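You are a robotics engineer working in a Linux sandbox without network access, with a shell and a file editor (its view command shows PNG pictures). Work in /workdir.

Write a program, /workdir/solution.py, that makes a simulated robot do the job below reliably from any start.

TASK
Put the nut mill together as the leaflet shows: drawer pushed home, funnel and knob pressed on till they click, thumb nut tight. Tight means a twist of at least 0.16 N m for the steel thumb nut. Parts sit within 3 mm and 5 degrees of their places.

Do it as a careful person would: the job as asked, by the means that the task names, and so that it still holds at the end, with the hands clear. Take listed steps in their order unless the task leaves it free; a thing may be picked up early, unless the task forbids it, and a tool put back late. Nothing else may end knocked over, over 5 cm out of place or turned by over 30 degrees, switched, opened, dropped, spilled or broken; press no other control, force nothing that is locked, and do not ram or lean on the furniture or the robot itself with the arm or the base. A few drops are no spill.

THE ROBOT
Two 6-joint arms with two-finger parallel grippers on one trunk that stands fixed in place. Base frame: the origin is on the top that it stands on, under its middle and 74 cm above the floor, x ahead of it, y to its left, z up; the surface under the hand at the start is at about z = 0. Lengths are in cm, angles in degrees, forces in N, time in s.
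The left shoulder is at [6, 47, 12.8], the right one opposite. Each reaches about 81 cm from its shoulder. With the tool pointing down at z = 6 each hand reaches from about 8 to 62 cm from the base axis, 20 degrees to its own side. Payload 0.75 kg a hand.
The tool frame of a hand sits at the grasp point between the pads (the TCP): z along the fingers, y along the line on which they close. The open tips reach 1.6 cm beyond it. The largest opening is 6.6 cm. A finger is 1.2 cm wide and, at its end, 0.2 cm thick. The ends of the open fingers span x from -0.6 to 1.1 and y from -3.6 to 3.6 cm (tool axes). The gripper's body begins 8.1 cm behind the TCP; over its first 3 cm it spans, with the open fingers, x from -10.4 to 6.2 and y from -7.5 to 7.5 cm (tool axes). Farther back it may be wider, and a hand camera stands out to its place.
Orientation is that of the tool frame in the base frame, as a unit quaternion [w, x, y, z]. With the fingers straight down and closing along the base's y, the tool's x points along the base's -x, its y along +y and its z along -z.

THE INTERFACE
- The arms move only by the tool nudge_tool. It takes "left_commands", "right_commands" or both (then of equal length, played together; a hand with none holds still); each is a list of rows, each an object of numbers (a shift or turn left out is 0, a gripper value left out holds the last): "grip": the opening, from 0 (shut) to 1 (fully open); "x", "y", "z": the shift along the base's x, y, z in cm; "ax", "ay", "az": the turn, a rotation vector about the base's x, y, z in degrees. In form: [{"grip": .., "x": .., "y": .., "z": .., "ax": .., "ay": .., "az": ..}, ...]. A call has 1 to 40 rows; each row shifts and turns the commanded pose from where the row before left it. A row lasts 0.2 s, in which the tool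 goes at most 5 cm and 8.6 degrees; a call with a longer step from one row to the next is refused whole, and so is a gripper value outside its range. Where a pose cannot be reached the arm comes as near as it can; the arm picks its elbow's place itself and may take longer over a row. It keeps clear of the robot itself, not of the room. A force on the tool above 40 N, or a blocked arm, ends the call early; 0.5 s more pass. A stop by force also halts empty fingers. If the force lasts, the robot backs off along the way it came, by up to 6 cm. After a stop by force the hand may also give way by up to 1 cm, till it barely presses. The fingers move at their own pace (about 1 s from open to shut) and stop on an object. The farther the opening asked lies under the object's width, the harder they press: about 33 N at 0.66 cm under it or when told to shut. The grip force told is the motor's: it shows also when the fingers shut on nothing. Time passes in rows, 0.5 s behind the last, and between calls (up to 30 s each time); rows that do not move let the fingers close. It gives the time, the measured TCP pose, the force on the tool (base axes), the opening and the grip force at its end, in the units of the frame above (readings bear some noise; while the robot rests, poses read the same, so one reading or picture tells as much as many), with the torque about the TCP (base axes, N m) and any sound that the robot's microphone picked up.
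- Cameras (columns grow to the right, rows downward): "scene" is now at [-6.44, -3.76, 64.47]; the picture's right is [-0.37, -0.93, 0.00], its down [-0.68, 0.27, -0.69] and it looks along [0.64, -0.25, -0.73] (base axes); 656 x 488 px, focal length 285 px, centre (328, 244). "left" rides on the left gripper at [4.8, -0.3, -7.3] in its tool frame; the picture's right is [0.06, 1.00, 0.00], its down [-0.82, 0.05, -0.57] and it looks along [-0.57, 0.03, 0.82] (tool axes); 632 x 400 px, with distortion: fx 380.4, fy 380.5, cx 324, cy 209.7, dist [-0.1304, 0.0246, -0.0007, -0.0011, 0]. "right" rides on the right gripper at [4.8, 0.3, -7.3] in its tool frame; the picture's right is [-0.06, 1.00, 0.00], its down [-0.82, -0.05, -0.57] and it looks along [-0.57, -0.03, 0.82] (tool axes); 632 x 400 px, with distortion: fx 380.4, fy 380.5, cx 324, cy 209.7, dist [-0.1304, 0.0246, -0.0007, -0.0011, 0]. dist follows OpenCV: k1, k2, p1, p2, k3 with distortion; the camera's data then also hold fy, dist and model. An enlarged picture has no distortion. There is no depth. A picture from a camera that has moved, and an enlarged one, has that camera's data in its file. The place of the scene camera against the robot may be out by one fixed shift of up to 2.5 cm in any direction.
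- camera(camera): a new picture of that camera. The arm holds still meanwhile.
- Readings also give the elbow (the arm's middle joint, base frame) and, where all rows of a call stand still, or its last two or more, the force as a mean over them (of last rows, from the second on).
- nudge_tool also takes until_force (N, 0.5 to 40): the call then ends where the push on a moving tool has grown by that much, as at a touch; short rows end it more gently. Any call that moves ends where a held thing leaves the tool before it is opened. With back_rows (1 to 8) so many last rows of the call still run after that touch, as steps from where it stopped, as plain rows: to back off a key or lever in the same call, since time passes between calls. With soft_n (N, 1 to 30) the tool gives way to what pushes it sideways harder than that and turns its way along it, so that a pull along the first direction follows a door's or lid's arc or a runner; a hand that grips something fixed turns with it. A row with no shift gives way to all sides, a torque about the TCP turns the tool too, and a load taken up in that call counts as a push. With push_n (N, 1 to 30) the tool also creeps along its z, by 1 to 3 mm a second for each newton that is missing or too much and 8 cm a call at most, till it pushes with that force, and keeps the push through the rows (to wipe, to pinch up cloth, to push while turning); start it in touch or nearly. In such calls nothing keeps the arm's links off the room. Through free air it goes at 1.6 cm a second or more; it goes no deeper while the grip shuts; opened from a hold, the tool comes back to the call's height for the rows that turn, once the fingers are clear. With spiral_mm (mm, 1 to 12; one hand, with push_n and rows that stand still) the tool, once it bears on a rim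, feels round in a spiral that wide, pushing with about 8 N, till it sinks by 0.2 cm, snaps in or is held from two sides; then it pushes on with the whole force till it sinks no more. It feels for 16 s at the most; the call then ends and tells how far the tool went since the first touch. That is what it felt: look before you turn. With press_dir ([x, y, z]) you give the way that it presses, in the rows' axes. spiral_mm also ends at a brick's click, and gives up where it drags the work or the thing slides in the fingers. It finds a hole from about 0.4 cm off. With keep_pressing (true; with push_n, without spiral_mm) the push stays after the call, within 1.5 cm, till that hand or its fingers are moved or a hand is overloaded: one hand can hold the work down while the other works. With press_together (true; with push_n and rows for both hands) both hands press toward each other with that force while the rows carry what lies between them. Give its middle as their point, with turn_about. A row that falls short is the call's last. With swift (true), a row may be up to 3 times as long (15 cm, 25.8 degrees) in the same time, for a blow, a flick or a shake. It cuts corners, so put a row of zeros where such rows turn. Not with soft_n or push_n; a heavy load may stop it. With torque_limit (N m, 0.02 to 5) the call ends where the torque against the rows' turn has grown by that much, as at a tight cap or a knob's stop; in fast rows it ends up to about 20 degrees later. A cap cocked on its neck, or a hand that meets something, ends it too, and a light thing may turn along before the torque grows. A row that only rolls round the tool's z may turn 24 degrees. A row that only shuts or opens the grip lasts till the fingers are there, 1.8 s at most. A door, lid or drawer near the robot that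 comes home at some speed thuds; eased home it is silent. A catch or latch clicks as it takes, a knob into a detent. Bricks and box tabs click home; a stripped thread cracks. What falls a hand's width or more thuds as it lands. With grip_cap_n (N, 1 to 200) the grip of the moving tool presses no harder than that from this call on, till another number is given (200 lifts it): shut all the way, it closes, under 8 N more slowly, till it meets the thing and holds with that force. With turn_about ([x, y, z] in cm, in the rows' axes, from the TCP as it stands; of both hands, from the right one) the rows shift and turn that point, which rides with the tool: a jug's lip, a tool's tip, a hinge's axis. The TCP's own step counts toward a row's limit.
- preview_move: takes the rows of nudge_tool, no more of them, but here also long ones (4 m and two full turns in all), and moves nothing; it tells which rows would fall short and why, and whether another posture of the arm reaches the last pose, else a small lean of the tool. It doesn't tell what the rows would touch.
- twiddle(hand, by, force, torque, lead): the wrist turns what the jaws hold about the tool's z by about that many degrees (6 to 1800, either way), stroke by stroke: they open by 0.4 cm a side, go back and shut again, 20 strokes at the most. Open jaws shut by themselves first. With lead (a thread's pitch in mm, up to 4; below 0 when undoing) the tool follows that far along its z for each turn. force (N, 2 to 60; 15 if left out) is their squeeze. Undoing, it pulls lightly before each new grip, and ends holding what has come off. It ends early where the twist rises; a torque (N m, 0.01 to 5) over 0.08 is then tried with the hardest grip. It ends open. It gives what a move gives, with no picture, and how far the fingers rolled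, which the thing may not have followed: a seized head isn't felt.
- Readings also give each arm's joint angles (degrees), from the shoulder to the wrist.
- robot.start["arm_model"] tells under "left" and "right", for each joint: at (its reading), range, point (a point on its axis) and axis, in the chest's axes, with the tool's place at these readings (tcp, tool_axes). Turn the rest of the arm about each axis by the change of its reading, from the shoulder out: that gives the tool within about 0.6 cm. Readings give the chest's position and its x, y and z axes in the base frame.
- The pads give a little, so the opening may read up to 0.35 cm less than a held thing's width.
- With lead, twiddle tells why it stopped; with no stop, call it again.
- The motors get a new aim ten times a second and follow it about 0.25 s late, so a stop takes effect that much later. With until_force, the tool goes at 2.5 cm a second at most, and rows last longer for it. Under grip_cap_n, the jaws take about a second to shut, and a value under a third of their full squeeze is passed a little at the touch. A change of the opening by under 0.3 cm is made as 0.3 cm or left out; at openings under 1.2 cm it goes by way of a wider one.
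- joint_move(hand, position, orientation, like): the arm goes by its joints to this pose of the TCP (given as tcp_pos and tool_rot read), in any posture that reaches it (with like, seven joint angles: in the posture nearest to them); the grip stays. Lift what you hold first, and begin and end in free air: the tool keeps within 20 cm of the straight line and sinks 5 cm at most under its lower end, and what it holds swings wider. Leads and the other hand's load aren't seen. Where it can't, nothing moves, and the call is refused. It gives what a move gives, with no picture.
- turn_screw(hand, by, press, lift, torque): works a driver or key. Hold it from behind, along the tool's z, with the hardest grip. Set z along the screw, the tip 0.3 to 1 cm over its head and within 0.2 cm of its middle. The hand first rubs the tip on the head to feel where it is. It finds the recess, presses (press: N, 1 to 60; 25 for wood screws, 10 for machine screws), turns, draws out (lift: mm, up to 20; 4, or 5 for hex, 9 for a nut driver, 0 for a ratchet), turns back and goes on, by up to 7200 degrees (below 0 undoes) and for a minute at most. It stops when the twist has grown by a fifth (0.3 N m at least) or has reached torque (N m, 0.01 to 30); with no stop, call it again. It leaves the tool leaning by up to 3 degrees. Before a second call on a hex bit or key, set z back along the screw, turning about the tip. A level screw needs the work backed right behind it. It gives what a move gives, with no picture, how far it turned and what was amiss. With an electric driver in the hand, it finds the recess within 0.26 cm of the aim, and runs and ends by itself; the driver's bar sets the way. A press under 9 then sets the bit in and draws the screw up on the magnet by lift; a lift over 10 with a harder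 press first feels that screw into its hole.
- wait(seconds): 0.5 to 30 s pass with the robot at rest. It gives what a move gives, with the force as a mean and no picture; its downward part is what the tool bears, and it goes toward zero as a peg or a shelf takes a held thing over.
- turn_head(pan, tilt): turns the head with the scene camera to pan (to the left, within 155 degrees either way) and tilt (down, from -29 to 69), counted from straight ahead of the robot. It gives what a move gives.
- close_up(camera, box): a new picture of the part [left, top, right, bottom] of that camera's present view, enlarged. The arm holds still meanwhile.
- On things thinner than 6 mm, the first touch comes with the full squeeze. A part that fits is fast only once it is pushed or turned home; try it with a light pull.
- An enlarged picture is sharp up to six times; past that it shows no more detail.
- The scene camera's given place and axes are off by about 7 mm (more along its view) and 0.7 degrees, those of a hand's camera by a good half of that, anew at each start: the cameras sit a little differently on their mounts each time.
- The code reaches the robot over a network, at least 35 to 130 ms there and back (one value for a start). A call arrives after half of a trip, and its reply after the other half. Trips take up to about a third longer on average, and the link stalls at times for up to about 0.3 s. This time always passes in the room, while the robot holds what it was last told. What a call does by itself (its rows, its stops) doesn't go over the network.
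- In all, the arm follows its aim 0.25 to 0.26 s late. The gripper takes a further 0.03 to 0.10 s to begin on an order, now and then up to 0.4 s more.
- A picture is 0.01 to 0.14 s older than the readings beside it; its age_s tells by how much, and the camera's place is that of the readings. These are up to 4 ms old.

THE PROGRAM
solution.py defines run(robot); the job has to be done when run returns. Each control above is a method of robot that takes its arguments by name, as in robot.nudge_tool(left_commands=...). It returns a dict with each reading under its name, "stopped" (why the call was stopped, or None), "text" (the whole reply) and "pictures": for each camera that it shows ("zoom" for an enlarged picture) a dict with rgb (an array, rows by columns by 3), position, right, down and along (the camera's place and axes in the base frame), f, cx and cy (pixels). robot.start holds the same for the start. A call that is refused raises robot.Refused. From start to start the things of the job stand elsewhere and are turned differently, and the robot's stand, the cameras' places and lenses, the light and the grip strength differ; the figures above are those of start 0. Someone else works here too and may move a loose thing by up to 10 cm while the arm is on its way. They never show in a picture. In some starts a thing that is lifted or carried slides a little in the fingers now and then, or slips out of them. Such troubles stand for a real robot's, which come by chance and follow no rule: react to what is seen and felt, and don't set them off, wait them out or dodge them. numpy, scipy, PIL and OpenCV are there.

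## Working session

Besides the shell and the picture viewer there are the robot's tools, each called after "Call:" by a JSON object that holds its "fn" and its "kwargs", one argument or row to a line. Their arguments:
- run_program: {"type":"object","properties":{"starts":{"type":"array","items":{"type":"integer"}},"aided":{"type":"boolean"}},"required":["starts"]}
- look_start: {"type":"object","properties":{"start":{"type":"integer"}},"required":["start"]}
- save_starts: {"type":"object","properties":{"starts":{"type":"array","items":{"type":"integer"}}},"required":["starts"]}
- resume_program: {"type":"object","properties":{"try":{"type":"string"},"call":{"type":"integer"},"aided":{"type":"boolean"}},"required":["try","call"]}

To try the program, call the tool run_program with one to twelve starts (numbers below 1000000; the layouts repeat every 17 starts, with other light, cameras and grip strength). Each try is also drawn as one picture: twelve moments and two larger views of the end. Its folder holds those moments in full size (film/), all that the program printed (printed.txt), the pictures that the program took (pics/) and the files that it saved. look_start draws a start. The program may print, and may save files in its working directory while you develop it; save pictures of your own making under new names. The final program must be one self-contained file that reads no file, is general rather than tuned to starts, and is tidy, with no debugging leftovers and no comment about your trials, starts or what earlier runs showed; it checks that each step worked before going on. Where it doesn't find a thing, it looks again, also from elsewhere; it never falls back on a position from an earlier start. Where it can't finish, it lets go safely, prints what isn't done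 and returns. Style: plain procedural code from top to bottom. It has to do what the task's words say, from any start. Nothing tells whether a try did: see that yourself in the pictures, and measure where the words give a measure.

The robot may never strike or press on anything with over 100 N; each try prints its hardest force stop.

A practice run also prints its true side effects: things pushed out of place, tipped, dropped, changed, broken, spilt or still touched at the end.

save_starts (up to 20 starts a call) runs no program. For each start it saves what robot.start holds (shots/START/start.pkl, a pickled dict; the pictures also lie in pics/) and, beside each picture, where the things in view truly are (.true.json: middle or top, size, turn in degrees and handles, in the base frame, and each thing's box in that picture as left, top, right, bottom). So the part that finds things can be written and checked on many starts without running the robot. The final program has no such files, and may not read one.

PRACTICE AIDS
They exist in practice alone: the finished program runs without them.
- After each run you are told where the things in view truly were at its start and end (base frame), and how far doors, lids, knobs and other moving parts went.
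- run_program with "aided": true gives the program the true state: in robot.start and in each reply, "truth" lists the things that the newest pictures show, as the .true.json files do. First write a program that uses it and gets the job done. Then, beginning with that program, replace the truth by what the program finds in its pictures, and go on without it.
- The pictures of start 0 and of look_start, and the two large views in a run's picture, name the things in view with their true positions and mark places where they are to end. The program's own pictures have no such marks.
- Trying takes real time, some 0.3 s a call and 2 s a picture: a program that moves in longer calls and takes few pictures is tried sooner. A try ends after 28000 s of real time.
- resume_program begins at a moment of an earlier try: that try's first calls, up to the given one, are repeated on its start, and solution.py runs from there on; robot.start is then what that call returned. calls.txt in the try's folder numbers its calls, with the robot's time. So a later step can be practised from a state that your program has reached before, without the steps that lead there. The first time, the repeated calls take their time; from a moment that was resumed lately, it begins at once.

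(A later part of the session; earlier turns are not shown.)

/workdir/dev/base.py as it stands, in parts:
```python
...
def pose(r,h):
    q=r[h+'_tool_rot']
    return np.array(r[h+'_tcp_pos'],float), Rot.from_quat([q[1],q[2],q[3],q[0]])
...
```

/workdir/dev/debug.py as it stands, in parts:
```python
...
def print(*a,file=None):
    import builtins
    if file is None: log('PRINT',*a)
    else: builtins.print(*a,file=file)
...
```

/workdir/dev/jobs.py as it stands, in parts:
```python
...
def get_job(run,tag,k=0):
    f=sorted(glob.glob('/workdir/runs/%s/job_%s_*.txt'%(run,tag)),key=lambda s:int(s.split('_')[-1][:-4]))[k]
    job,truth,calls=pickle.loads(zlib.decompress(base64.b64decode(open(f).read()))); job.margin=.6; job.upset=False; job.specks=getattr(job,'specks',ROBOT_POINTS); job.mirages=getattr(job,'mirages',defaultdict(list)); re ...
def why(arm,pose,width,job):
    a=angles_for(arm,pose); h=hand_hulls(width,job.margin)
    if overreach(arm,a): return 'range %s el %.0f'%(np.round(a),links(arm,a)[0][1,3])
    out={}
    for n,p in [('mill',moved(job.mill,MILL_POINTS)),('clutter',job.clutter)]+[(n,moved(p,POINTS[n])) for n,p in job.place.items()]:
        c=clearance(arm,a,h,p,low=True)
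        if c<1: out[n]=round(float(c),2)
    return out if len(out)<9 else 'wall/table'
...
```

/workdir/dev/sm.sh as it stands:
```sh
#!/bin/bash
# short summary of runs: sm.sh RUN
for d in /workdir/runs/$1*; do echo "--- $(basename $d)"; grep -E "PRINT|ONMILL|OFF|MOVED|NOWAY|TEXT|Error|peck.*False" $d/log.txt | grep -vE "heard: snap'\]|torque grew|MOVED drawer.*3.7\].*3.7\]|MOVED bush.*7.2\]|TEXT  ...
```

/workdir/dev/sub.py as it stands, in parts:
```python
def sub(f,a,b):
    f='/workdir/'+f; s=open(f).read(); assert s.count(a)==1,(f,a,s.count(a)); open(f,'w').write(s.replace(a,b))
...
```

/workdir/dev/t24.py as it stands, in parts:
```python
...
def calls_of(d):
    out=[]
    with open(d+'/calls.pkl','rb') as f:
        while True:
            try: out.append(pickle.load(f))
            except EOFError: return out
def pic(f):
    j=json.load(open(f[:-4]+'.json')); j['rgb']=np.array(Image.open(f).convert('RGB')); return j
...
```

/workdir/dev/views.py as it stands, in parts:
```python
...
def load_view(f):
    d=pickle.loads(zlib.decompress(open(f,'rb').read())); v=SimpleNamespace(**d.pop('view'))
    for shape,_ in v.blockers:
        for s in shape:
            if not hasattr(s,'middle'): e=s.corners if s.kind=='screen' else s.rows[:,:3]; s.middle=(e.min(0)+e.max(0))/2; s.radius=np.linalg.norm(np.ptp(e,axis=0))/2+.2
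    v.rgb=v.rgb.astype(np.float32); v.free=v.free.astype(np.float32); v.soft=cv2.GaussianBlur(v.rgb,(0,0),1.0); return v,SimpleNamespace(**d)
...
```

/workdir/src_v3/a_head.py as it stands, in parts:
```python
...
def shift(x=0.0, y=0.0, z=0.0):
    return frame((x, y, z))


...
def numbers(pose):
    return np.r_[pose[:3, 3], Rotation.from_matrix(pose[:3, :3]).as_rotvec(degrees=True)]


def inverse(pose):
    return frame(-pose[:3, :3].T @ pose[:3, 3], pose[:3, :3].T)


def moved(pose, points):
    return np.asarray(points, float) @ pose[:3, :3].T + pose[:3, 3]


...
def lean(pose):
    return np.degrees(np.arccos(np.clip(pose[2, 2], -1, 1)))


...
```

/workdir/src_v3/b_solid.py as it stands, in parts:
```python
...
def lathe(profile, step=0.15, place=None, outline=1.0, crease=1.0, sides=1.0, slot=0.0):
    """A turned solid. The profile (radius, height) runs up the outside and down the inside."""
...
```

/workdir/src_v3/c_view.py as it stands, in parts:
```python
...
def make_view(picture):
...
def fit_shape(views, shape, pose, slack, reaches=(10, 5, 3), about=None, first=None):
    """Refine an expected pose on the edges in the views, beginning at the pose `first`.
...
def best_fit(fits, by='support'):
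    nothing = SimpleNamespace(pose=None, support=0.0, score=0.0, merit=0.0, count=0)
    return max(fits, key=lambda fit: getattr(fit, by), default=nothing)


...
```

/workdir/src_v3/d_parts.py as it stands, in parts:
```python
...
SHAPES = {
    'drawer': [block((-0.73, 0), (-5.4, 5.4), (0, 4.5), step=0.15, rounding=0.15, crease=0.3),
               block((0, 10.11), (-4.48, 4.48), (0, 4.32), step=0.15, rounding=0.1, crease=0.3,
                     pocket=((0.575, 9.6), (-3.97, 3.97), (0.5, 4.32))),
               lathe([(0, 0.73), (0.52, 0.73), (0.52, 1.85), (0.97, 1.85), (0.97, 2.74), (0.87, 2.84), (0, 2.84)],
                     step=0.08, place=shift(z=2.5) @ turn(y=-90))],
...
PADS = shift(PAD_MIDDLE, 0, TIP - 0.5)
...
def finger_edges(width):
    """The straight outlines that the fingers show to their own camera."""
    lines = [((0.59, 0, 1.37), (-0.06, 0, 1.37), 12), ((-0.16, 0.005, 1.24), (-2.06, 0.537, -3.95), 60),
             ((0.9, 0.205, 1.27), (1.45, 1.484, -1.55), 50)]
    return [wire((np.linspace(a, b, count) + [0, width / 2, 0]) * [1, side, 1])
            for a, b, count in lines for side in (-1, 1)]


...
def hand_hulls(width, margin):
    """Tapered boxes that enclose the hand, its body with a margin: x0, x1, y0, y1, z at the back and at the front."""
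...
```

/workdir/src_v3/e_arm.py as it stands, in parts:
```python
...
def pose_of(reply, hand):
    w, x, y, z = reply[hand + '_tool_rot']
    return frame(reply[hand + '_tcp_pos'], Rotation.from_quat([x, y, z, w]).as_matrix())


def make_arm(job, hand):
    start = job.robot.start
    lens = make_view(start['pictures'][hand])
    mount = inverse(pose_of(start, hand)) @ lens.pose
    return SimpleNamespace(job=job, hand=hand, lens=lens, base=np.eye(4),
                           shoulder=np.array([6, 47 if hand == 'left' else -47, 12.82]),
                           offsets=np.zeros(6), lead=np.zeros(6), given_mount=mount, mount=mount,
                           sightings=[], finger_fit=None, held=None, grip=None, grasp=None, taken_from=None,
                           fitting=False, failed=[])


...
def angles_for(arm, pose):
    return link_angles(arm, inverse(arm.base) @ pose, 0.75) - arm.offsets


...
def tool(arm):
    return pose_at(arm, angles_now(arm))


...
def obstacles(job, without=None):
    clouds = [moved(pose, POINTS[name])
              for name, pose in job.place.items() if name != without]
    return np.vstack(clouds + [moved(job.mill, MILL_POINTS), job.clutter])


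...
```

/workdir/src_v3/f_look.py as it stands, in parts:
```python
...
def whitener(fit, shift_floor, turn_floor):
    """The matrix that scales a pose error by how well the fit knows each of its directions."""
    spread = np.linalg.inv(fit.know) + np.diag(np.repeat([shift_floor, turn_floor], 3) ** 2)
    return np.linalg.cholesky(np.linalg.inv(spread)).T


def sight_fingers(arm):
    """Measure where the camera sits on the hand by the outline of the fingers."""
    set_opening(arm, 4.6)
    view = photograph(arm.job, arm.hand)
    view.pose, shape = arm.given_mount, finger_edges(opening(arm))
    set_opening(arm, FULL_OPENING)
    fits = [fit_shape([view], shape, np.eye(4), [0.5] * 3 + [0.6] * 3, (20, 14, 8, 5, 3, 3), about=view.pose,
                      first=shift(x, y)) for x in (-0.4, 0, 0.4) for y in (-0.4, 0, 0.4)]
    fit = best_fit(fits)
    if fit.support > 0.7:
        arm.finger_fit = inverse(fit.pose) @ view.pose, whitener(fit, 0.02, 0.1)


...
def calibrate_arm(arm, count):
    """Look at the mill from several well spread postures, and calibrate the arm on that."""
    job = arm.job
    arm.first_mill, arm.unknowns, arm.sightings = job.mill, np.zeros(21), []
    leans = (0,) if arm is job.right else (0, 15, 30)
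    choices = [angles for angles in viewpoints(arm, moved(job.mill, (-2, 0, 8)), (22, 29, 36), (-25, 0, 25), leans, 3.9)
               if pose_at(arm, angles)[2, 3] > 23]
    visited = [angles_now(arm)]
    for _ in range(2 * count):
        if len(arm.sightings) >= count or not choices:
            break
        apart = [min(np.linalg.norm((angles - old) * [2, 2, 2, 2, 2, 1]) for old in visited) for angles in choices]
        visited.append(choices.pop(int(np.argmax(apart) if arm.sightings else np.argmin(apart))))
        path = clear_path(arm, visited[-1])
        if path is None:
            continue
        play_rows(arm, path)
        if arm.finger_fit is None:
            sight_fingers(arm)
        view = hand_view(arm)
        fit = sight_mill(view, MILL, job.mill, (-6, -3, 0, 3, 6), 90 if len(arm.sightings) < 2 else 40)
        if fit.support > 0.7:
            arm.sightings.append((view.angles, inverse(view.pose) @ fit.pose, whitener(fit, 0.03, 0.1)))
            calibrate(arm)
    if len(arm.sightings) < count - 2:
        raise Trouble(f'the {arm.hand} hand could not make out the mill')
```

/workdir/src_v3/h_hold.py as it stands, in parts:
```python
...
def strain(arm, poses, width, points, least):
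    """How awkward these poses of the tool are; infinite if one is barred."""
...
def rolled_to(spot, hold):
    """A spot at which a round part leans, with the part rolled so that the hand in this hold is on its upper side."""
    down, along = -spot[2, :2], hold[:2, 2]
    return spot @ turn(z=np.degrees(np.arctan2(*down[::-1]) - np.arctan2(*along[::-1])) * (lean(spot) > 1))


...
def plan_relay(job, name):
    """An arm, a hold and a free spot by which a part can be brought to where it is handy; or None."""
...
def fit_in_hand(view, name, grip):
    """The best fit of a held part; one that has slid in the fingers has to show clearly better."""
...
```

View /workdir/pics/a.png

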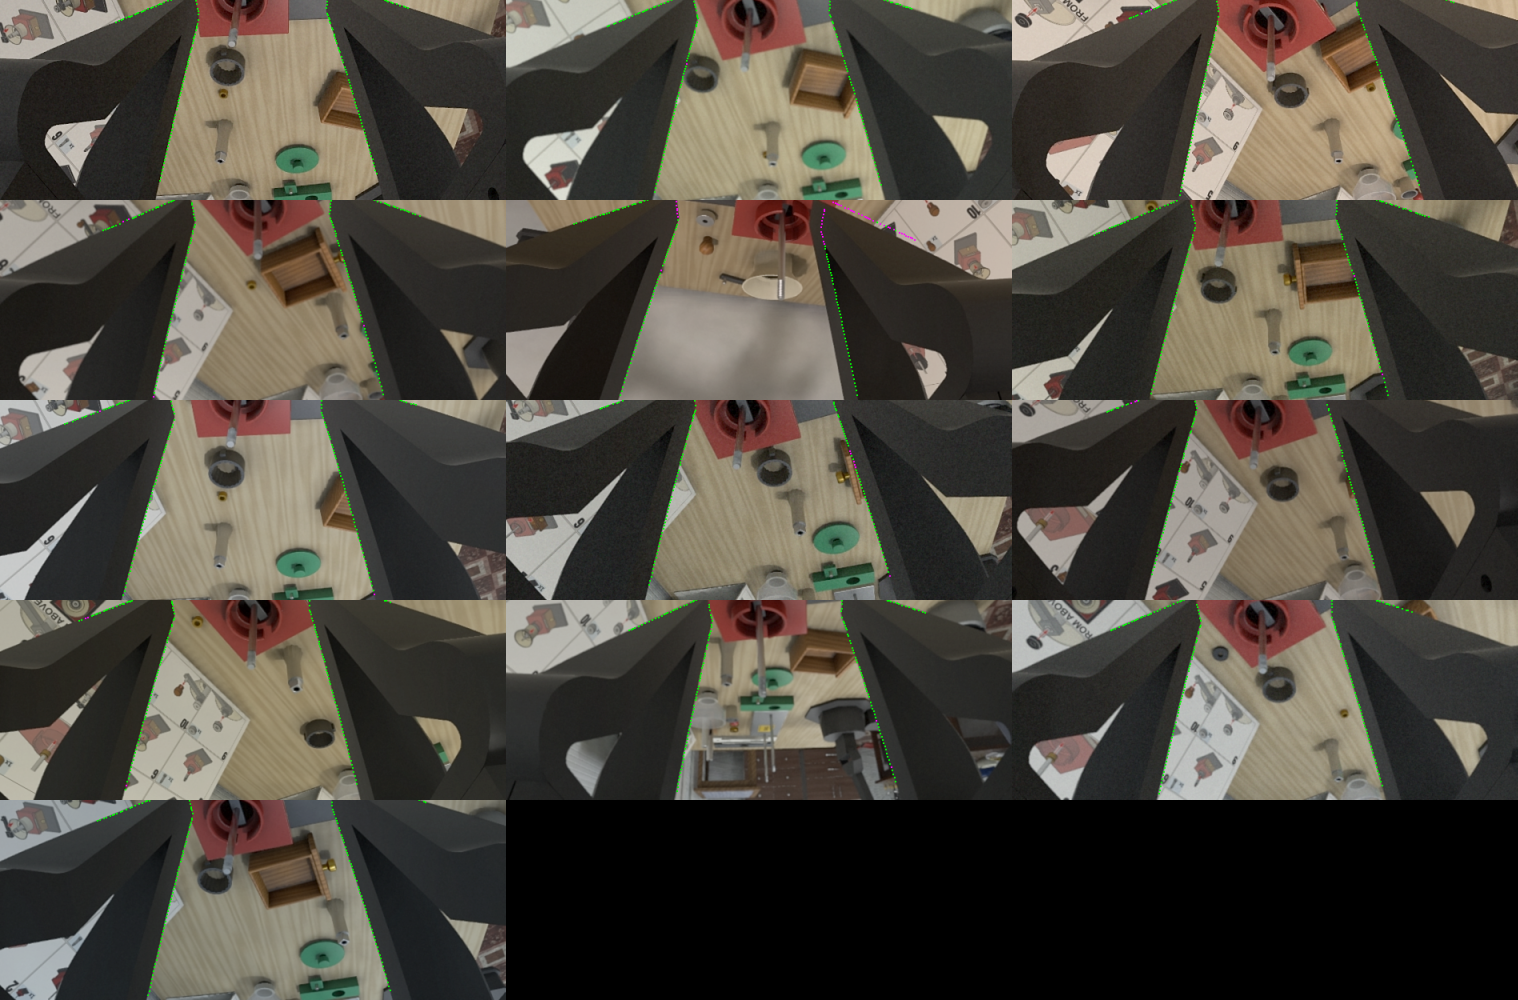

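```bash
cd /workdir && cat > dev/t25.py <<'EOF'
exec(open('/workdir/dev/t24.py').read().split('ims=[]')[0])
rng=np.random.default_rng(0)
seeds=sorted(itertools.product(np.arange(-0.8,0.9,0.4),np.arange(-0.8,0.9,0.4),(-0.6,0,0.6)),key=np.linalg.norm)
for d in sorted(glob.glob('/workdir/runs/03[0139]*')):
    cs=calls_of(d)
    for hand in ('right','left'):
        idx=[i for i,c in enumerate(cs[:80]) if c[0]=='camera' and c[1]['camera']==hand]
        if not idx: continue
        i=idx[0]; r=cs[i][2]
        f=sorted(glob.glob(d+'/pics/*_%s.png'%hand))[1]
        v=make_view(pic(f)); w=cs[i-1][2][hand+'_gripper_width']
        v.pose=inverse(pose_of(cs[i-1][2],hand))@v.pose
        shape=finger_edges(w); t=time.time()
        fits=[fit_shape([v], shape, np.eye(4), [0.5] * 3 + [0.6] * 3, (20, 14, 8, 5, 3, 3), about=v.pose, first=shift(*s)) for s in seeds]
        fit=best_fit(fits,by='score'); good=[x for x in fits if x.score>fit.score-.02]
        ns=np.array([numbers(inverse(v.pose)@inverse(x.pose)@v.pose) for x in good])
        other=best_fit([x for x in fits if np.abs(x.pose-fit.pose)[:3,3].max()>.1],by='score')
        print(d[-11:],hand[0],'%.2f'%fit.support,'%.2f'%fit.score,len(good),ns[0],'ptp %.2f'%np.ptp(ns[:,:3],axis=0).max(),'second %.2f %.2f'%(other.support,other.score),'%.1f'%(time.time()-t),flush=True)
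EOF
export OMP_NUM_THREADS=1 OPENBLAS_NUM_THREADS=1; python3 dev/t25.py > /tmp/t25.txt; awk '{print $1,$2,$3,$4,$5,$(NF-4),$(NF-2),$(NF-1),$NF}' /tmp/t25.txt | awk '$3<0.96 || $5<8 || $6>0.05 || $8>$4-0.08' ; wc -l /tmp/t25.txt; grep 039_start44 /tmp/t25.txt
```

```text
031_start21 r 0.96 0.91 5 0.00 0.71 0.65 2.0
031_start22 l 0.97 0.92 7 0.00 0.88 0.83 2.0
031_start23 l 0.91 0.77 10 0.00 0.85 0.65 2.0
031_start25 l 0.95 0.80 11 1.15 0.89 0.79 2.0
031_start26 r 0.98 0.91 6 0.00 0.91 0.78 2.0
031_start31 l 0.97 0.94 6 0.00 0.73 0.65 2.0
033_start21 r 0.97 0.91 5 0.00 0.71 0.65 2.0
033_start25 l 0.94 0.80 13 1.15 0.91 0.80 1.9
033_start28 r 0.94 0.86 9 0.00 0.87 0.69 1.8
033_start33 r 1.00 0.97 7 0.00 0.74 0.68 1.9
033_start34 l 0.95 0.90 21 0.00 0.84 0.65 1.9
039_start24 r 1.00 0.98 7 0.00 0.91 0.81 1.8
039_start40 l 0.92 0.82 16 1.05 0.90 0.81 1.8
039_start42 l 0.94 0.82 9 0.00 0.71 0.66 1.8
039_start43 r 0.98 0.90 7 0.00 0.89 0.80 1.8
88 /tmp/t25.txt
039_start44 r 0.98 0.92 10 [ 0.69  0.29 -0.2  -0.16 -0.46  0.31] ptp 0.00 second 0.87 0.81 1.9
039_start44 l 0.98 0.93 17 [-0.36  0.23 -0.14  0.39  0.3  -0.06] ptp 0.00 second 0.72 0.64 1.9
```

```bash
cd /workdir && dev/sm.sh 039_start46; dev/sm.sh 039_start32;  dev/sm.sh 039_start40
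```

```text
--- 039_start46
[48] OFF crank -0.03 -0.03 0.00 0.00 0.00 -89.35
[83] PRINT Trying again:  in row 6 (right hand): the held thing left the tool.
[415] peck funnel False 2.63
[420] peck funnel False 2.61
[485] PRINT Trying again: the fingers met something on their way to the crank.
[533] peck crank False 1.28
[542] peck crank False 1.27
[631] PRINT Trying again:  in row 7 (right hand): the held thing left the tool.
[644] OFF nut -2.71 -9.37 -4.52 46.63 -173.86 -0.00
[654] MOVED nut [15.7, -6.6, 6.9] [25.5, -6.8, 0.8] tilt 180
[665] MOVED nut [15.7, -9.2, 1.5] [15.6, -8.7, 1.5] tilt 90
[704] PRINT Trying again:  in row 1 (right hand): the held thing left the tool.
      2 [829] PRINT Trying again: the nut is out of reach.
[976] PRINT Trying again:  in row 6 (right hand): the held thing left the tool.
[1229] PRINT The nut mill is assembled.
[1229] SEAT knob -0.02 sup 0.97 0.03 -0.02 -0.12 -0.12 0.32 80.19 true ('-0.01 -0.15 -0.21 -54.00', 4) o 182
--- 039_start32
[604] nudge_tool TEXT None ["right hand out of reach, approached as far as the arm can: row 1 (row 1: the arm can't take that pose from this posture; 
[682] PRINT The nut mill is assembled.
[682] SEAT knob 0.03 sup 0.92 -0.02 0.01 -0.00 -0.55 -0.27 39.11 true ('0.02 0.10 -0.21 -15.00', 4) o 87
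--- 039_start40
      3 [254] PRINT Trying again: the cone needs another hold.
[641] PRINT The nut mill is assembled.
[641] SEAT knob -0.08 sup 1.0 0.06 0.21 -0.21 -0.53 0.85 41.92 true ('0.06 0.11 -0.21 82.00', 4) o 82
```

```bash
cd /workdir && cat dev/sub.py && python3 - <<'EOF'
exec(open('dev/sub.py').read())
sub('f_look','''    fits = [fit_shape([view], shape, np.eye(4), [0.5] * 3 + [0.6] * 3, (20, 14, 8, 5, 3, 3), about=view.pose,
                      first=shift(x, y)) for x in (-0.4, 0, 0.4) for y in (-0.4, 0, 0.4)]
    fit = best_fit(fits)
    if fit.support > 0.7:
        arm.finger_fit = inverse(fit.pose) @ view.pose, whitener(fit, 0.02, 0.1)
''','''    across = np.linspace(-0.8, 0.8, 5)
    fit = best_fit((fit_shape([view], shape, np.eye(4), [0.5] * 3 + [0.6] * 3, (20, 14, 8, 5, 3, 3), view.pose, shift(*seed))
                    for seed in itertools.product(across, across, (-0.6, 0, 0.6))), by='score')
    if fit.score > max(0.6, arm.finger_score):
        arm.finger_fit, arm.finger_score = (inverse(fit.pose) @ view.pose, whitener(fit, 0.02, 0.1)), fit.score
''')
sub('f_look','''        if arm.finger_fit is None:
            sight_fingers(arm)''','''        if arm.finger_score < 0.87:
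            sight_fingers(arm)''')
sub('e_arm','''sightings=[], finger_fit=None, held=None, grip=None, grasp=None, taken_from=None,
                           fitting=False, failed=[])''','''sightings=[], finger_fit=None, finger_score=0.0, held=None, grip=None, grasp=None,
                           taken_from=None, fitting=False, failed=[])''')
EOF
grep -vE "^\[[0-9]+\]  " runs/039_start46/log.txt | sed -n '2,4p;/^\[46[0-9]/,/^\[53/p' | cut -c1-260 | head -50
```

```text
def sub(f,a,b):
    f='/workdir/'+f; s=open(f).read(); assert s.count(a)==1,(f,a,s.count(a)); open(f,'w').write(s.replace(a,b))
def span(f,a,b,new):
    f='/workdir/'+f; s=open(f).read(); i=s.index(a); j=s.index(b,i) if b else len(s); open(f,'w').write(s[:i]+new+s[j:])
[34] cal right 9 0.02 -0.01 -0.01 0.16 -0.31 -0.00 0.24 0.04 -0.60 0.50 0.20 0.29 -0.22 0.20 0.29 1.22 1.05 -0.65 -2.51 0.83 0.28
[48] spot scene 39 cpu 9 ['drawer 0.81@40(20,6)', 'bush 0.52@40(21,9)', 'ring 0.88@42(43,-3)', 'funnel 0.81@43(41,-36)', 'crank 0.65@43(51,-46)', 'crank 0.75@43(51,-46)', 'nut 0.97@45(13,-35)', 'cone 0.94@46(43,18)', 'bush 0.99@47(37,11)', 'washer 0.95@48(48,-
[48] OFF crank -0.03 -0.03 0.00 0.00 0.00 -89.35Traceback (most recent call last):
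  File "<stdin>", line 2, in <module>
  File "<string>", line 2, in sub
FileNotFoundError: [Errno 2] No such file or directory: '/workdir/f_look'
```

```bash
cd /workdir && grep -vE "^\[[0-9]+\]  " runs/039_start46/log.txt | awk -F'[][]' '$2>=600 && $2<1060' | cut -c1-200
```

```text
[600] fit_near nut 0.81 285 0.21 0.05 -0.06 0.00 o 80
[609] grip nut w 2.82 0.72 389 -0.01 0.03 0.19 -0.50 1.14 -0.04 o 81
[611] grip nut w 2.82 0.83 365 -0.13 -0.01 0.19 0.08 -1.03 0.01 o 82
[619] take right nut cost 0.0 [ 78.  23. 100.  -1.  56.   3.]
[622] fit_near nut 0.73 347 -0.12 -0.14 0.04 0.00 o 83
[630] grip nut w 2.88 0.79 398 -0.05 0.02 0.04 -0.16 1.43 -0.03 o 84
[631] nudge_tool TEXT stopped in row 7 (right hand): the held thing left the tool; the commanded pose is now the measured one ['heard: thud', 'stopped in row 7 (right hand): the held thing left the to
[631] PRINT Trying again: the right arm was stopped: stopped in row 7 (right hand): the held thing left the tool; the commanded pose is now the measured one.
[637] mill scene True 0.93 843 -0.01 0.00 -0.01 o 85
[638] mill scene True 0.92 853 0.01 -0.00 0.00 o 86
[638] SEAT nut None sup 0.16 0.00 0.00 0.00 0.00 0.00 0.00 true ('-21.20 11.80 -11.10 104.00', 1) o 87
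[644] spot scene 641 cpu 2 ['nut 0.79@644(25,-7)'] missing [] o 88
[644] OFF nut -2.71 -9.37 -4.52 46.63 -173.86 -0.00
[644] clutter 3008 o 89
[644] ===== nut t 975.8 822
[644] relay nut right 14.31 -9.40 120 margin 0.6
[644] take right nut cost 0.875 [ 82.  37.  87. -39.  76. -52.]
[647] fit_near nut 0.56 495 0.09 -0.02 0.18 0.00 o 90
[654] MOVED nut [15.7, -6.6, 6.9] [25.5, -6.8, 0.8] tilt 180
[656] grip nut w 2.85 0.56 513 0.00 0.01 -0.05 0.34 2.01 0.07 o 91
[658] grip nut w 2.85 0.55 479 0.05 0.00 -0.05 0.09 1.54 0.02 o 92
[665] MOVED nut [15.7, -9.2, 1.5] [15.6, -8.7, 1.5] tilt 90
[666] relay nut right 14.69 -6.18 46 margin 0.6
[666] take right nut cost 0.375 [67. 33. 87. 16. 84. 32.]
[669] fit_near nut 0.6 378 0.40 0.29 0.11 -0.00 o 93
[681] grip nut w 2.82 0.78 281 -0.04 -0.06 0.02 0.20 -0.30 -0.20 o 94
[683] grip nut w 2.82 0.88 274 -0.01 0.00 0.03 -0.07 0.08 0.03 o 95
[692] take right nut cost 0.0 [ 78.  22. 102.  -1.  55.   3.]
[695] fit_near nut 0.74 342 -0.76 -0.06 -0.21 0.00 o 96
[703] grip nut w 3.03 0.68 397 0.07 -0.01 0.77 2.95 -0.43 0.03 o 97
[704] nudge_tool TEXT stopped in row 1 (right hand): the held thing left the tool; the commanded pose is now the measured one ['stopped in row 1 (right hand): the held thing left the tool; the command
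[704] PRINT Trying again: the right arm was stopped: stopped in row 1 (right hand): the held thing left the tool; the commanded pose is now the measured one.
[710] mill scene True 0.92 853 -0.00 0.00 0.01 o 98
[711] mill scene True 0.92 853 0.00 -0.00 -0.00 o 99
[711] SEAT nut None sup 0.13 0.00 0.00 0.00 0.00 0.00 0.00 true ('-17.21 11.13 -17.20 -62.00', 180) o 100
[717] spot scene 714 cpu 2 ['nut 0.81@717(19,-7)'] missing [] o 101
[717] clutter 3015 o 102
[717] ===== nut t 1097.1 922
[717] relay nut right 14.31 -9.40 120 margin 0.6
[717] take right nut cost 0.875 [ 88.  16. 124. -69.  35. -66.]
[721] fit_near nut 0.56 497 0.11 -0.04 0.14 0.00 o 103
[731] grip nut w 2.88 0.74 512 0.02 0.01 -0.07 0.03 1.19 -0.00 o 104
[733] grip nut w 2.88 0.54 500 0.05 0.00 -0.04 -0.06 2.27 -0.02 o 105
[735] grip nut w 2.88 0.7 502 -0.05 -0.00 0.04 0.05 -2.13 0.01 o 106
[743] relay nut right 14.31 -9.40 120 margin 0.6
[743] take right nut cost 0.875 [61. 35. 89. 34. 79. 48.]
[746] fit_near nut 0.63 462 0.00 -0.05 0.19 0.00 o 107
[755] grip nut w 2.88 0.68 511 -0.03 0.01 -0.04 0.42 1.16 0.08 o 108
[757] grip nut w 2.88 0.56 489 0.04 0.01 -0.02 -0.00 1.91 -0.00 o 109
[759] grip nut w 2.88 0.67 514 -0.05 -0.01 0.03 0.18 -2.07 0.04 o 110
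[766] relay nut right 14.31 -9.40 120 margin 0.6
[766] take right nut cost 0.875 [61. 36. 89. 34. 79. 47.]
[769] fit_near nut 0.62 478 -0.01 -0.06 0.19 0.00 o 111
[792] grip nut w 2.88 0.7 497 -0.06 0.01 -0.07 0.18 1.01 0.03 o 112
[794] grip nut w 2.88 0.55 489 0.04 0.01 -0.02 0.02 2.17 0.00 o 113
[796] grip nut w 2.88 0.69 499 -0.07 -0.00 0.06 0.13 -2.17 0.02 o 114
[803] relay nut right 14.31 -9.40 120 margin 0.6
[803] take right nut cost 0.875 [61. 35. 89. 34. 79. 48.]
[806] fit_near nut 0.66 476 -0.04 -0.12 0.18 0.00 o 115
[819] grip nut w 2.88 0.24 511 0.33 0.01 0.05 0.25 -2.31 -0.02 o 116
[821] grip nut w 2.88 0.26 500 -0.23 -0.00 1.31 1.33 -5.78 0.30 o 117
[829] PRINT Trying again: the nut is out of reach.
[834] mill scene True 0.92 853 0.00 -0.00 0.00 o 118
[835] mill scene True 0.92 853 0.00 -0.00 0.00 o 119
[835] SEAT nut None sup 0.0 -21.22 12.26 -15.60 110.79 141.86 0.00 true ('-22.19 12.32 -17.10 93.00', 180) o 120
[842] spot scene 839 cpu 2 ['nut 0.89@842(14,-6)'] missing [] o 121
[842] clutter 3009 o 122
[842] ===== nut t 1323.5 1139
[842] relay nut right 14.31 -9.40 -60 margin 0.6
[842] take right nut cost 0.875 [63. 35. 91. 34. 77. 48.]
[845] fit_near nut 0.67 470 0.17 -0.06 0.14 0.00 o 123
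[862] grip nut w 2.88 0.71 501 -0.05 0.01 -0.06 0.39 0.77 0.07 o 124
[864] grip nut w 2.88 0.55 491 0.05 0.00 -0.04 0.00 2.19 -0.00 o 125
[866] grip nut w 2.88 0.7 494 -0.05 -0.00 0.04 0.09 -2.29 0.02 o 126
[873] relay nut right 14.31 -9.40 -60 margin 0.6
[873] take right nut cost 0.875 [61. 36. 89. 34. 79. 47.]
[876] fit_near nut 0.64 468 -0.04 0.19 0.20 0.00 o 127
[891] grip nut w 2.85 0.74 500 0.44 -0.01 0.30 0.41 0.58 0.14 o 128
[893] grip nut w 2.85 0.57 498 0.05 0.00 -0.03 0.01 2.28 -0.00 o 129
[895] grip nut w 2.85 0.71 503 -0.06 -0.00 0.05 -0.07 -2.08 -0.01 o 130
[902] relay nut right 14.31 -9.40 -60 margin 0.6
[902] take right nut cost 0.875 [61. 36. 89. 34. 79. 47.]
[905] fit_near nut 0.63 464 0.06 0.06 0.21 0.00 o 131
[915] grip nut w 2.85 0.7 498 0.02 0.01 -0.05 0.43 1.35 0.08 o 132
[917] grip nut w 2.85 0.55 475 0.04 -0.00 -0.03 0.14 1.80 0.03 o 133
[919] grip nut w 2.85 0.68 488 -0.04 -0.00 0.03 -0.13 -2.00 -0.03 o 134
[927] relay nut right 14.31 -9.40 -60 margin 0.6
[927] take right nut cost 0.875 [62. 36. 89. 33. 79. 47.]
[930] fit_near nut 0.63 470 -0.05 0.08 0.21 0.00 o 135
[943] grip nut w 2.85 0.7 483 0.02 0.01 -0.01 0.31 1.27 0.06 o 136
[945] grip nut w 2.85 0.53 470 0.04 0.00 -0.03 0.22 2.01 0.04 o 137
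[947] grip nut w 2.82 0.7 443 -0.06 0.00 0.33 -0.27 -0.57 -0.05 o 138
[955] PRINT Trying again: the nut is out of reach.
[960] mill scene True 0.92 853 -0.00 0.00 0.00 o 139
[961] mill scene True 0.92 853 -0.00 -0.00 -0.00 o 140
[961] SEAT nut None sup 0.0 -21.22 12.26 -15.60 -166.25 69.00 -0.00 true ('-21.29 12.31 -17.20 104.00', 180) o 141
[965] spot scene 965 cpu 0 [] missing [] o 142
[965] clutter 3009 o 143
[965] ===== nut t 1557.7 1351
[965] relay nut right 14.31 -9.40 -60 margin 0.6
[965] take right nut cost 0.875 [62. 36. 89. 34. 79. 47.]
[968] fit_near nut 0.64 458 -0.03 0.05 0.19 0.00 o 144
[976] nudge_tool TEXT stopped in row 6 (right hand): the held thing left the tool; the commanded pose is now the measured one ['stopped in row 6 (right hand): the held thing left the tool; the command
[976] PRINT Trying again: the right arm was stopped: stopped in row 6 (right hand): the held thing left the tool; the commanded pose is now the measured one.
[982] mill scene True 0.92 853 -0.00 0.00 -0.00 o 145
[983] mill scene True 0.92 853 0.00 -0.00 -0.00 o 146
[983] SEAT nut None sup 0.15 0.00 0.00 0.00 0.00 0.00 0.00 true ('-21.69 12.11 -17.20 96.00', 180) o 147
[989] spot scene 986 cpu 2 ['nut 0.89@989(14,-6)'] missing [] o 148
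[989] clutter 3024 o 149
[989] ===== nut t 1599.7 1388
[989] relay nut right 14.31 -9.40 -60 margin 0.6
[989] take right nut cost 0.875 [ 71.  47.  66.  15. 102.  24.]
[992] fit_near nut 0.54 514 0.13 -0.05 0.21 0.00 o 150
[1001] grip nut w 2.85 0.61 514 -0.02 0.01 -0.08 0.31 0.88 0.06 o 151
[1003] grip nut w 2.85 0.56 485 0.05 0.00 -0.05 0.15 2.20 0.03 o 152
[1005] grip nut w 2.85 0.68 486 -0.05 -0.00 0.04 0.01 -2.10 0.00 o 153
[1013] relay nut left 15.69 -8.60 120 margin 0.6
[1013] take left nut cost 0.875 [-67.  37.  87. -48.  52. -82.]
[1017] fit_near nut 0.54 511 0.07 0.05 0.19 0.00 o 154
[1029] grip nut w 2.88 0.7 501 -0.01 -0.01 -0.08 -0.03 0.50 -0.00 o 155
[1031] grip nut w 2.88 0.54 484 0.05 -0.01 -0.03 -0.08 1.64 -0.01 o 156
[1038] relay nut right 14.69 -6.18 -17 margin 0.6
[1038] take right nut cost 0.375 [ 91.  12. 124. -47.  36. -84.]
[1043] fit_near nut 0.65 383 -0.18 0.58 0.31 0.00 o 157
[1052] grip nut w 2.82 0.83 255 -0.06 -0.01 0.03 0.44 0.40 -0.20 o 158
[1054] grip nut w 2.82 0.82 266 0.02 0.03 0.04 0.08 -0.59 -0.03 o 159
```

```bash
cd /workdir && python3 - <<'EOF'
exec(open('dev/sub.py').read())
sub('src/f_look.py','''    fits = [fit_shape([view], shape, np.eye(4), [0.5] * 3 + [0.6] * 3, (20, 14, 8, 5, 3, 3), about=view.pose,
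                      first=shift(x, y)) for x in (-0.4, 0, 0.4) for y in (-0.4, 0, 0.4)]
    fit = best_fit(fits)
    if fit.support > 0.7:
        arm.finger_fit = inverse(fit.pose) @ view.pose, whitener(fit, 0.02, 0.1)
''','''    across = np.linspace(-0.8, 0.8, 5)
    fit = best_fit((fit_shape([view], shape, np.eye(4), [0.5] * 3 + [0.6] * 3, (20, 14, 8, 5, 3, 3), view.pose, shift(*seed))
                    for seed in itertools.product(across, across, (-0.6, 0, 0.6))), by='score')
    if fit.score > max(0.6, arm.finger_score):
        arm.finger_fit, arm.finger_score = (inverse(fit.pose) @ view.pose, whitener(fit, 0.02, 0.1)), fit.score
''')
sub('src/f_look.py','''        if arm.finger_fit is None:
            sight_fingers(arm)''','''        if arm.finger_score < 0.87:
            sight_fingers(arm)''')
sub('src/e_arm.py','''sightings=[], finger_fit=None, held=None, grip=None, grasp=None, taken_from=None,
                           fitting=False, failed=[])''','''sightings=[], finger_fit=None, finger_score=0.0, held=None, grip=None, grasp=None,
                           taken_from=None, fitting=False, failed=[])''')
EOF
cat dev/jobs.py; ls runs/039_start46/job*; python3 dev/ov.py 039_start46 4 0.6 103-110
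```

```text
exec(open('/workdir/dev/views.py').read())
import base64
def get_job(run,tag,k=0):
    f=sorted(glob.glob('/workdir/runs/%s/job_%s_*.txt'%(run,tag)),key=lambda s:int(s.split('_')[-1][:-4]))[k]
    job,truth,calls=pickle.loads(zlib.decompress(base64.b64decode(open(f).read()))); job.margin=.6; job.upset=False; job.specks=getattr(job,'specks',ROBOT_POINTS); job.mirages=getattr(job,'mirages',defaultdict(list)); return job
def why(arm,pose,width,job):
    a=angles_for(arm,pose); h=hand_hulls(width,job.margin)
    if overreach(arm,a): return 'range %s el %.0f'%(np.round(a),links(arm,a)[0][1,3])
    out={}
    for n,p in [('mill',moved(job.mill,MILL_POINTS)),('clutter',job.clutter)]+[(n,moved(p,POINTS[n])) for n,p in job.place.items()]:
        c=clearance(arm,a,h,p,low=True)
        if c<1: out[n]=round(float(c),2)
    return out if len(out)<9 else 'wall/table'
def get_calls(run):
    f=open('/workdir/runs/%s/calls.pkl'%run,'rb'); C=[None]
    while 1:
        try: C.append(pickle.load(f))
        except EOFError: return C
def trace(job,run,a,b,hand='right'):
    arm=getattr(job,hand)
    for i,(c,k,r) in list(enumerate(get_calls(run)[1:],1))[a-1:b]:
        if c=='nudge_tool' and hand+'_commands' in k:
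            job.reply=r; rows=k[hand+'_commands']; d=np.array([sum(x.get(n,0) for x in rows) for n in 'xyz'])
            print(i,len(rows),d,moved(tool(arm),(0,0,TIP)),np.array(r[hand+'_wrist_force']).round(),opening(arm),why(arm,tool(arm),opening(arm),job))
runs/039_start46/job_bush_212.txt
runs/039_start46/job_cone_315.txt
runs/039_start46/job_crank_475.txt
runs/039_start46/job_crank_499.txt
runs/039_start46/job_drawer_72.txt
runs/039_start46/job_drawer_99.txt
runs/039_start46/job_funnel_385.txt
runs/039_start46/job_knob_1170.txt
runs/039_start46/job_nut_597.txt
runs/039_start46/job_nut_644.txt
runs/039_start46/job_nut_717.txt
runs/039_start46/job_nut_842.txt
runs/039_start46/job_nut_965.txt
runs/039_start46/job_nut_989.txt
runs/039_start46/job_ring_279.txt
runs/039_start46/job_washer_566.txt
```

View /workdir/pics/a.png

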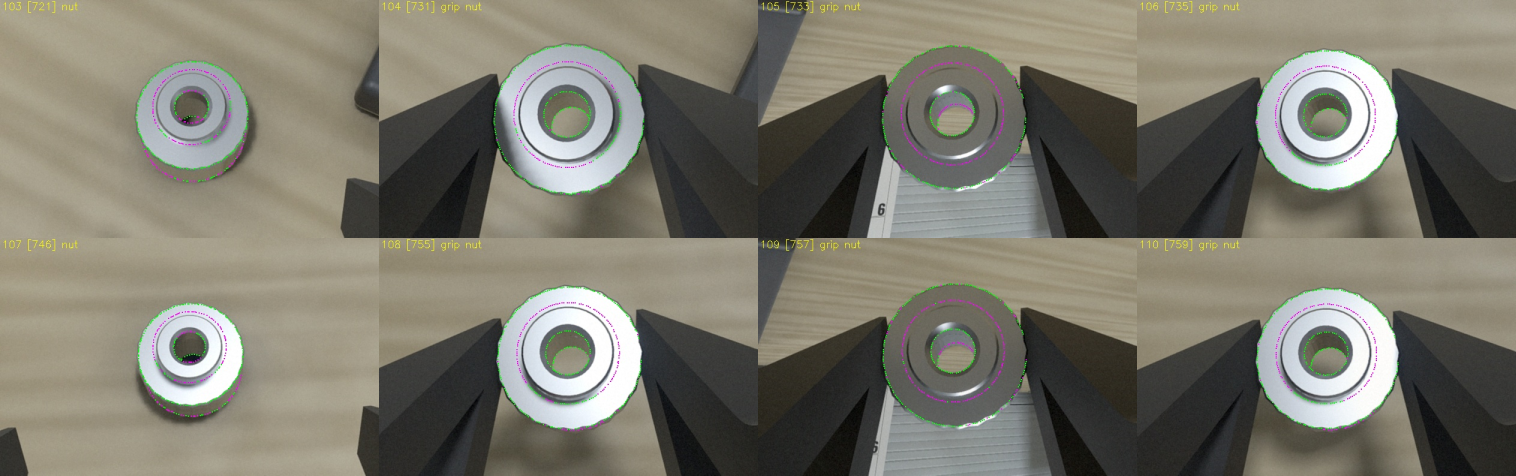

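```bash
cd /workdir && cat > dev/t26.py <<'EOF'
exec(open('/workdir/dev/jobs.py').read())
job=get_job('039_start46','nut',2); job.upset=True
arm,grasp,spot=plan_relay(job,'nut'); print(arm.hand,lean(spot),spot[:3,3],(spot@grasp.pose)[:3,2],(spot@grasp.pose)[:3,0])
v,d=load_view('/workdir/runs/039_start46/v0733.pkz'); f=fit_in_hand(v,'nut',d.grip); grip=inverse(v.tool)@f.pose
del job.place['nut']
for g in (inverse(grasp.pose),d.grip,grip):
    s=rolled_to(spot,inverse(g))
    print(numbers(inverse(PADS)@g@grasp.pose@PADS))
    for p in [shift(z=z)@s@inverse(g) for z in (.3,4)]+[s@inverse(g)@shift(z=-5)]:
        print('  ',why(arm,p,4.1,job),angles_for(arm,p),strain(arm,[p],4.1,obstacles(job),.2), moved(p,hand_hulls(4.1,.6)[..., [[0, 2, 4], [0, 3, 4], [1, 2, 4], [1, 3, 4]]].reshape(-1, 8,3))[...,2].min(1))
old=SHAPES['nut']
news={'a':[lathe([(0.433, 0.12), (0.55, 0), (0.83, 0), (0.9, 0.07), (0.9, 0.5), (1.475, 0.5), (1.475, 1.6), (0.433, 1.6)], step=0.04)],
'b':[lathe([(0.433, 0), (0.88, 0), (0.88, 0.5), (1.475, 0.5), (1.475, 1.6), (0.433, 1.6)], step=0.04)],
'c':[lathe([(0.433, 0), (0.84, 0), (0.9, 0.5), (1.475, 0.5), (1.475, 1.6), (0.433, 1.6)], step=0.04)]}
res={}
for fn in sorted(glob.glob('/workdir/runs/039_start4[567]/v*.pkz')):
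    v,d=load_view(fn)
    if d.name!='nut' or d.kind!='grip': continue
    out=[]
    for k,s in {'o':old,**news}.items():
        SHAPES['nut']=s; f=fit_in_hand(v,'nut',d.grip); out+=[f.support,f.score]
    print(fn[-14:],round(lean(v.tool@d.grip)),np.array(out))
EOF
export OMP_NUM_THREADS=1 OPENBLAS_NUM_THREADS=1; python3 dev/t26.py
```

```text
right 90.0 [14.31 -9.4   1.48] [ 0.66  0.38 -0.64] [-0.56 -0.32 -0.77]
[ 0. -0. -0.  0.  0.  0.]
   {} [ 99.1   15.06 130.32 -80.41  45.31 134.36] 1.313047827102273 [4.77 9.52 0.48 6.74 0.79 0.79 2.54 2.54]
   {} [ 99.06   8.82 129.15 -73.78  47.1  124.55] 1.1101403784564332 [ 8.47 13.22  4.18 10.44  4.49  4.49  6.24  6.24]
   {} [106.07   8.45 131.97 -71.6   50.63 129.47] 1.330027583262659 [ 7.68 12.43  3.4   9.65  3.7   3.7   5.45  5.45]
[-0.14  0.01 -0.07  0.03  0.83 -0.  ]
   {} [ 99.51  15.63 130.59 -81.7   45.98 136.09] 1.3690970287629938 [4.48 9.28 0.18 6.4  0.63 0.63 2.31 2.32]
   {} [ 99.47   9.3  129.52 -75.18  47.6  126.33] 1.1453850138303885 [ 8.18 12.98  3.88 10.1   4.33  4.33  6.01  6.02]
   {} [106.61   9.09 132.31 -72.81  51.16 131.27] 1.3802204238620814 [ 7.33 12.14  3.03  9.25  3.49  3.49  5.17  5.17]
[-0.1   0.01 -0.1  -0.04  3.11 -0.02]
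   wall/table [100.33  16.59 131.04 -84.39  47.88 139.52] inf [ 4.12  9.08 -0.22  5.9   0.65  0.65  2.15  2.14]
   {} [100.29  10.1  130.12 -78.21  49.14 129.94] 1.2303715812731846 [ 7.82 12.78  3.48  9.6   4.35  4.35  5.85  5.84]
   {} [107.73  10.29 132.87 -75.42  52.83 134.97] 1.499620332758806 [ 6.82 11.78  2.49  8.6   3.36  3.35  4.85  4.84]
rt45/v0502.pkz 1 [0.81 0.47 0.81 0.47 0.81 0.47 0.81 0.47]
rt45/v0504.pkz 1 [0.78 0.48 0.78 0.48 0.78 0.48 0.78 0.48]
rt46/v0609.pkz 1 [0.72 0.45 0.79 0.49 0.72 0.45 0.72 0.45]
rt46/v0611.pkz 0 [0.83 0.53 0.76 0.51 0.83 0.53 0.83 0.53]
rt46/v0630.pkz 1 [0.79 0.42 0.79 0.42 0.79 0.42 0.79 0.42]
rt46/v0656.pkz 179 [0.56 0.36 0.71 0.48 0.8  0.53 0.71 0.48]
rt46/v0658.pkz 90 [0.55 0.41 0.67 0.45 0.75 0.5  0.71 0.51]
rt46/v0681.pkz 90 [0.78 0.53 0.77 0.59 0.81 0.61 0.84 0.58]
rt46/v0683.pkz 20 [0.88 0.65 0.77 0.59 0.82 0.57 0.85 0.55]
rt46/v0703.pkz 1 [0.68 0.41 0.69 0.42 0.68 0.41 0.68 0.41]
rt46/v0731.pkz 179 [0.74 0.47 0.6  0.44 0.82 0.58 0.75 0.52]
rt46/v0733.pkz 91 [0.54 0.4  0.66 0.46 0.75 0.5  0.68 0.5 ]
rt46/v0735.pkz 179 [0.7  0.48 0.66 0.5  0.87 0.63 0.77 0.56]
rt46/v0755.pkz 179 [0.68 0.46 0.64 0.44 0.84 0.59 0.75 0.53]
rt46/v0757.pkz 90 [0.56 0.4  0.67 0.44 0.74 0.49 0.7  0.5 ]
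rt46/v0759.pkz 179 [0.67 0.48 0.66 0.5  0.88 0.61 0.75 0.55]
rt46/v0792.pkz 179 [0.7  0.48 0.62 0.47 0.89 0.61 0.75 0.55]
rt46/v0794.pkz 90 [0.55 0.41 0.66 0.44 0.77 0.5  0.71 0.52]
rt46/v0796.pkz 179 [0.69 0.49 0.67 0.47 0.86 0.62 0.75 0.56]
rt46/v0819.pkz 179 [0.24 0.15 0.24 0.17 0.28 0.21 0.27 0.2 ]
rt46/v0821.pkz 179 [0.26 0.18 0.26 0.17 0.25 0.2  0.27 0.18]
rt46/v0862.pkz 179 [0.71 0.49 0.65 0.47 0.79 0.55 0.77 0.55]
rt46/v0864.pkz 90 [0.55 0.41 0.68 0.46 0.76 0.49 0.71 0.52]
rt46/v0866.pkz 179 [0.7  0.49 0.67 0.5  0.87 0.64 0.77 0.58]
rt46/v0891.pkz 179 [0.74 0.49 0.68 0.49 0.89 0.61 0.76 0.54]
rt46/v0893.pkz 90 [0.57 0.41 0.68 0.46 0.79 0.51 0.71 0.53]
rt46/v0895.pkz 179 [0.71 0.5  0.68 0.51 0.87 0.65 0.79 0.59]
rt46/v0915.pkz 179 [0.7  0.46 0.65 0.49 0.82 0.58 0.75 0.53]
rt46/v0917.pkz 90 [0.55 0.4  0.67 0.45 0.75 0.49 0.71 0.51]
rt46/v0919.pkz 179 [0.68 0.49 0.65 0.5  0.88 0.62 0.75 0.55]
rt46/v0943.pkz 178 [0.7  0.47 0.66 0.49 0.84 0.59 0.74 0.52]
rt46/v0945.pkz 90 [0.53 0.39 0.66 0.44 0.76 0.48 0.69 0.5 ]
rt46/v0947.pkz 179 [0.7  0.51 0.66 0.47 0.85 0.63 0.74 0.57]
rt46/v1001.pkz 180 [0.61 0.39 0.66 0.46 0.78 0.56 0.69 0.48]
rt46/v1003.pkz 90 [0.56 0.41 0.68 0.45 0.76 0.5  0.72 0.51]
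rt46/v1005.pkz 179 [0.68 0.47 0.66 0.5  0.88 0.6  0.75 0.54]
rt46/v1029.pkz 179 [0.7  0.46 0.68 0.47 0.76 0.55 0.75 0.53]
rt46/v1031.pkz 91 [0.54 0.38 0.65 0.42 0.82 0.55 0.83 0.52]
rt46/v1052.pkz 90 [0.83 0.62 0.75 0.61 0.84 0.57 0.91 0.6 ]
rt46/v1054.pkz 20 [0.82 0.64 0.76 0.6  0.87 0.51 0.83 0.58]
rt46/v1074.pkz 1 [0.82 0.43 0.82 0.43 0.82 0.43 0.82 0.43]
rt46/v1076.pkz 1 [0.78 0.49 0.78 0.49 0.78 0.49 0.78 0.49]
rt47/v0143.pkz 1 [0.81 0.53 0.89 0.58 0.87 0.56 0.89 0.58]
rt47/v0146.pkz 0 [0.81 0.58 0.88 0.63 0.86 0.62 0.88 0.63]
rt47/v0514.pkz 1 [0.79 0.42 0.79 0.42 0.79 0.42 0.79 0.42]
rt47/v0516.pkz 1 [0.76 0.48 0.76 0.48 0.76 0.48 0.76 0.48]
```

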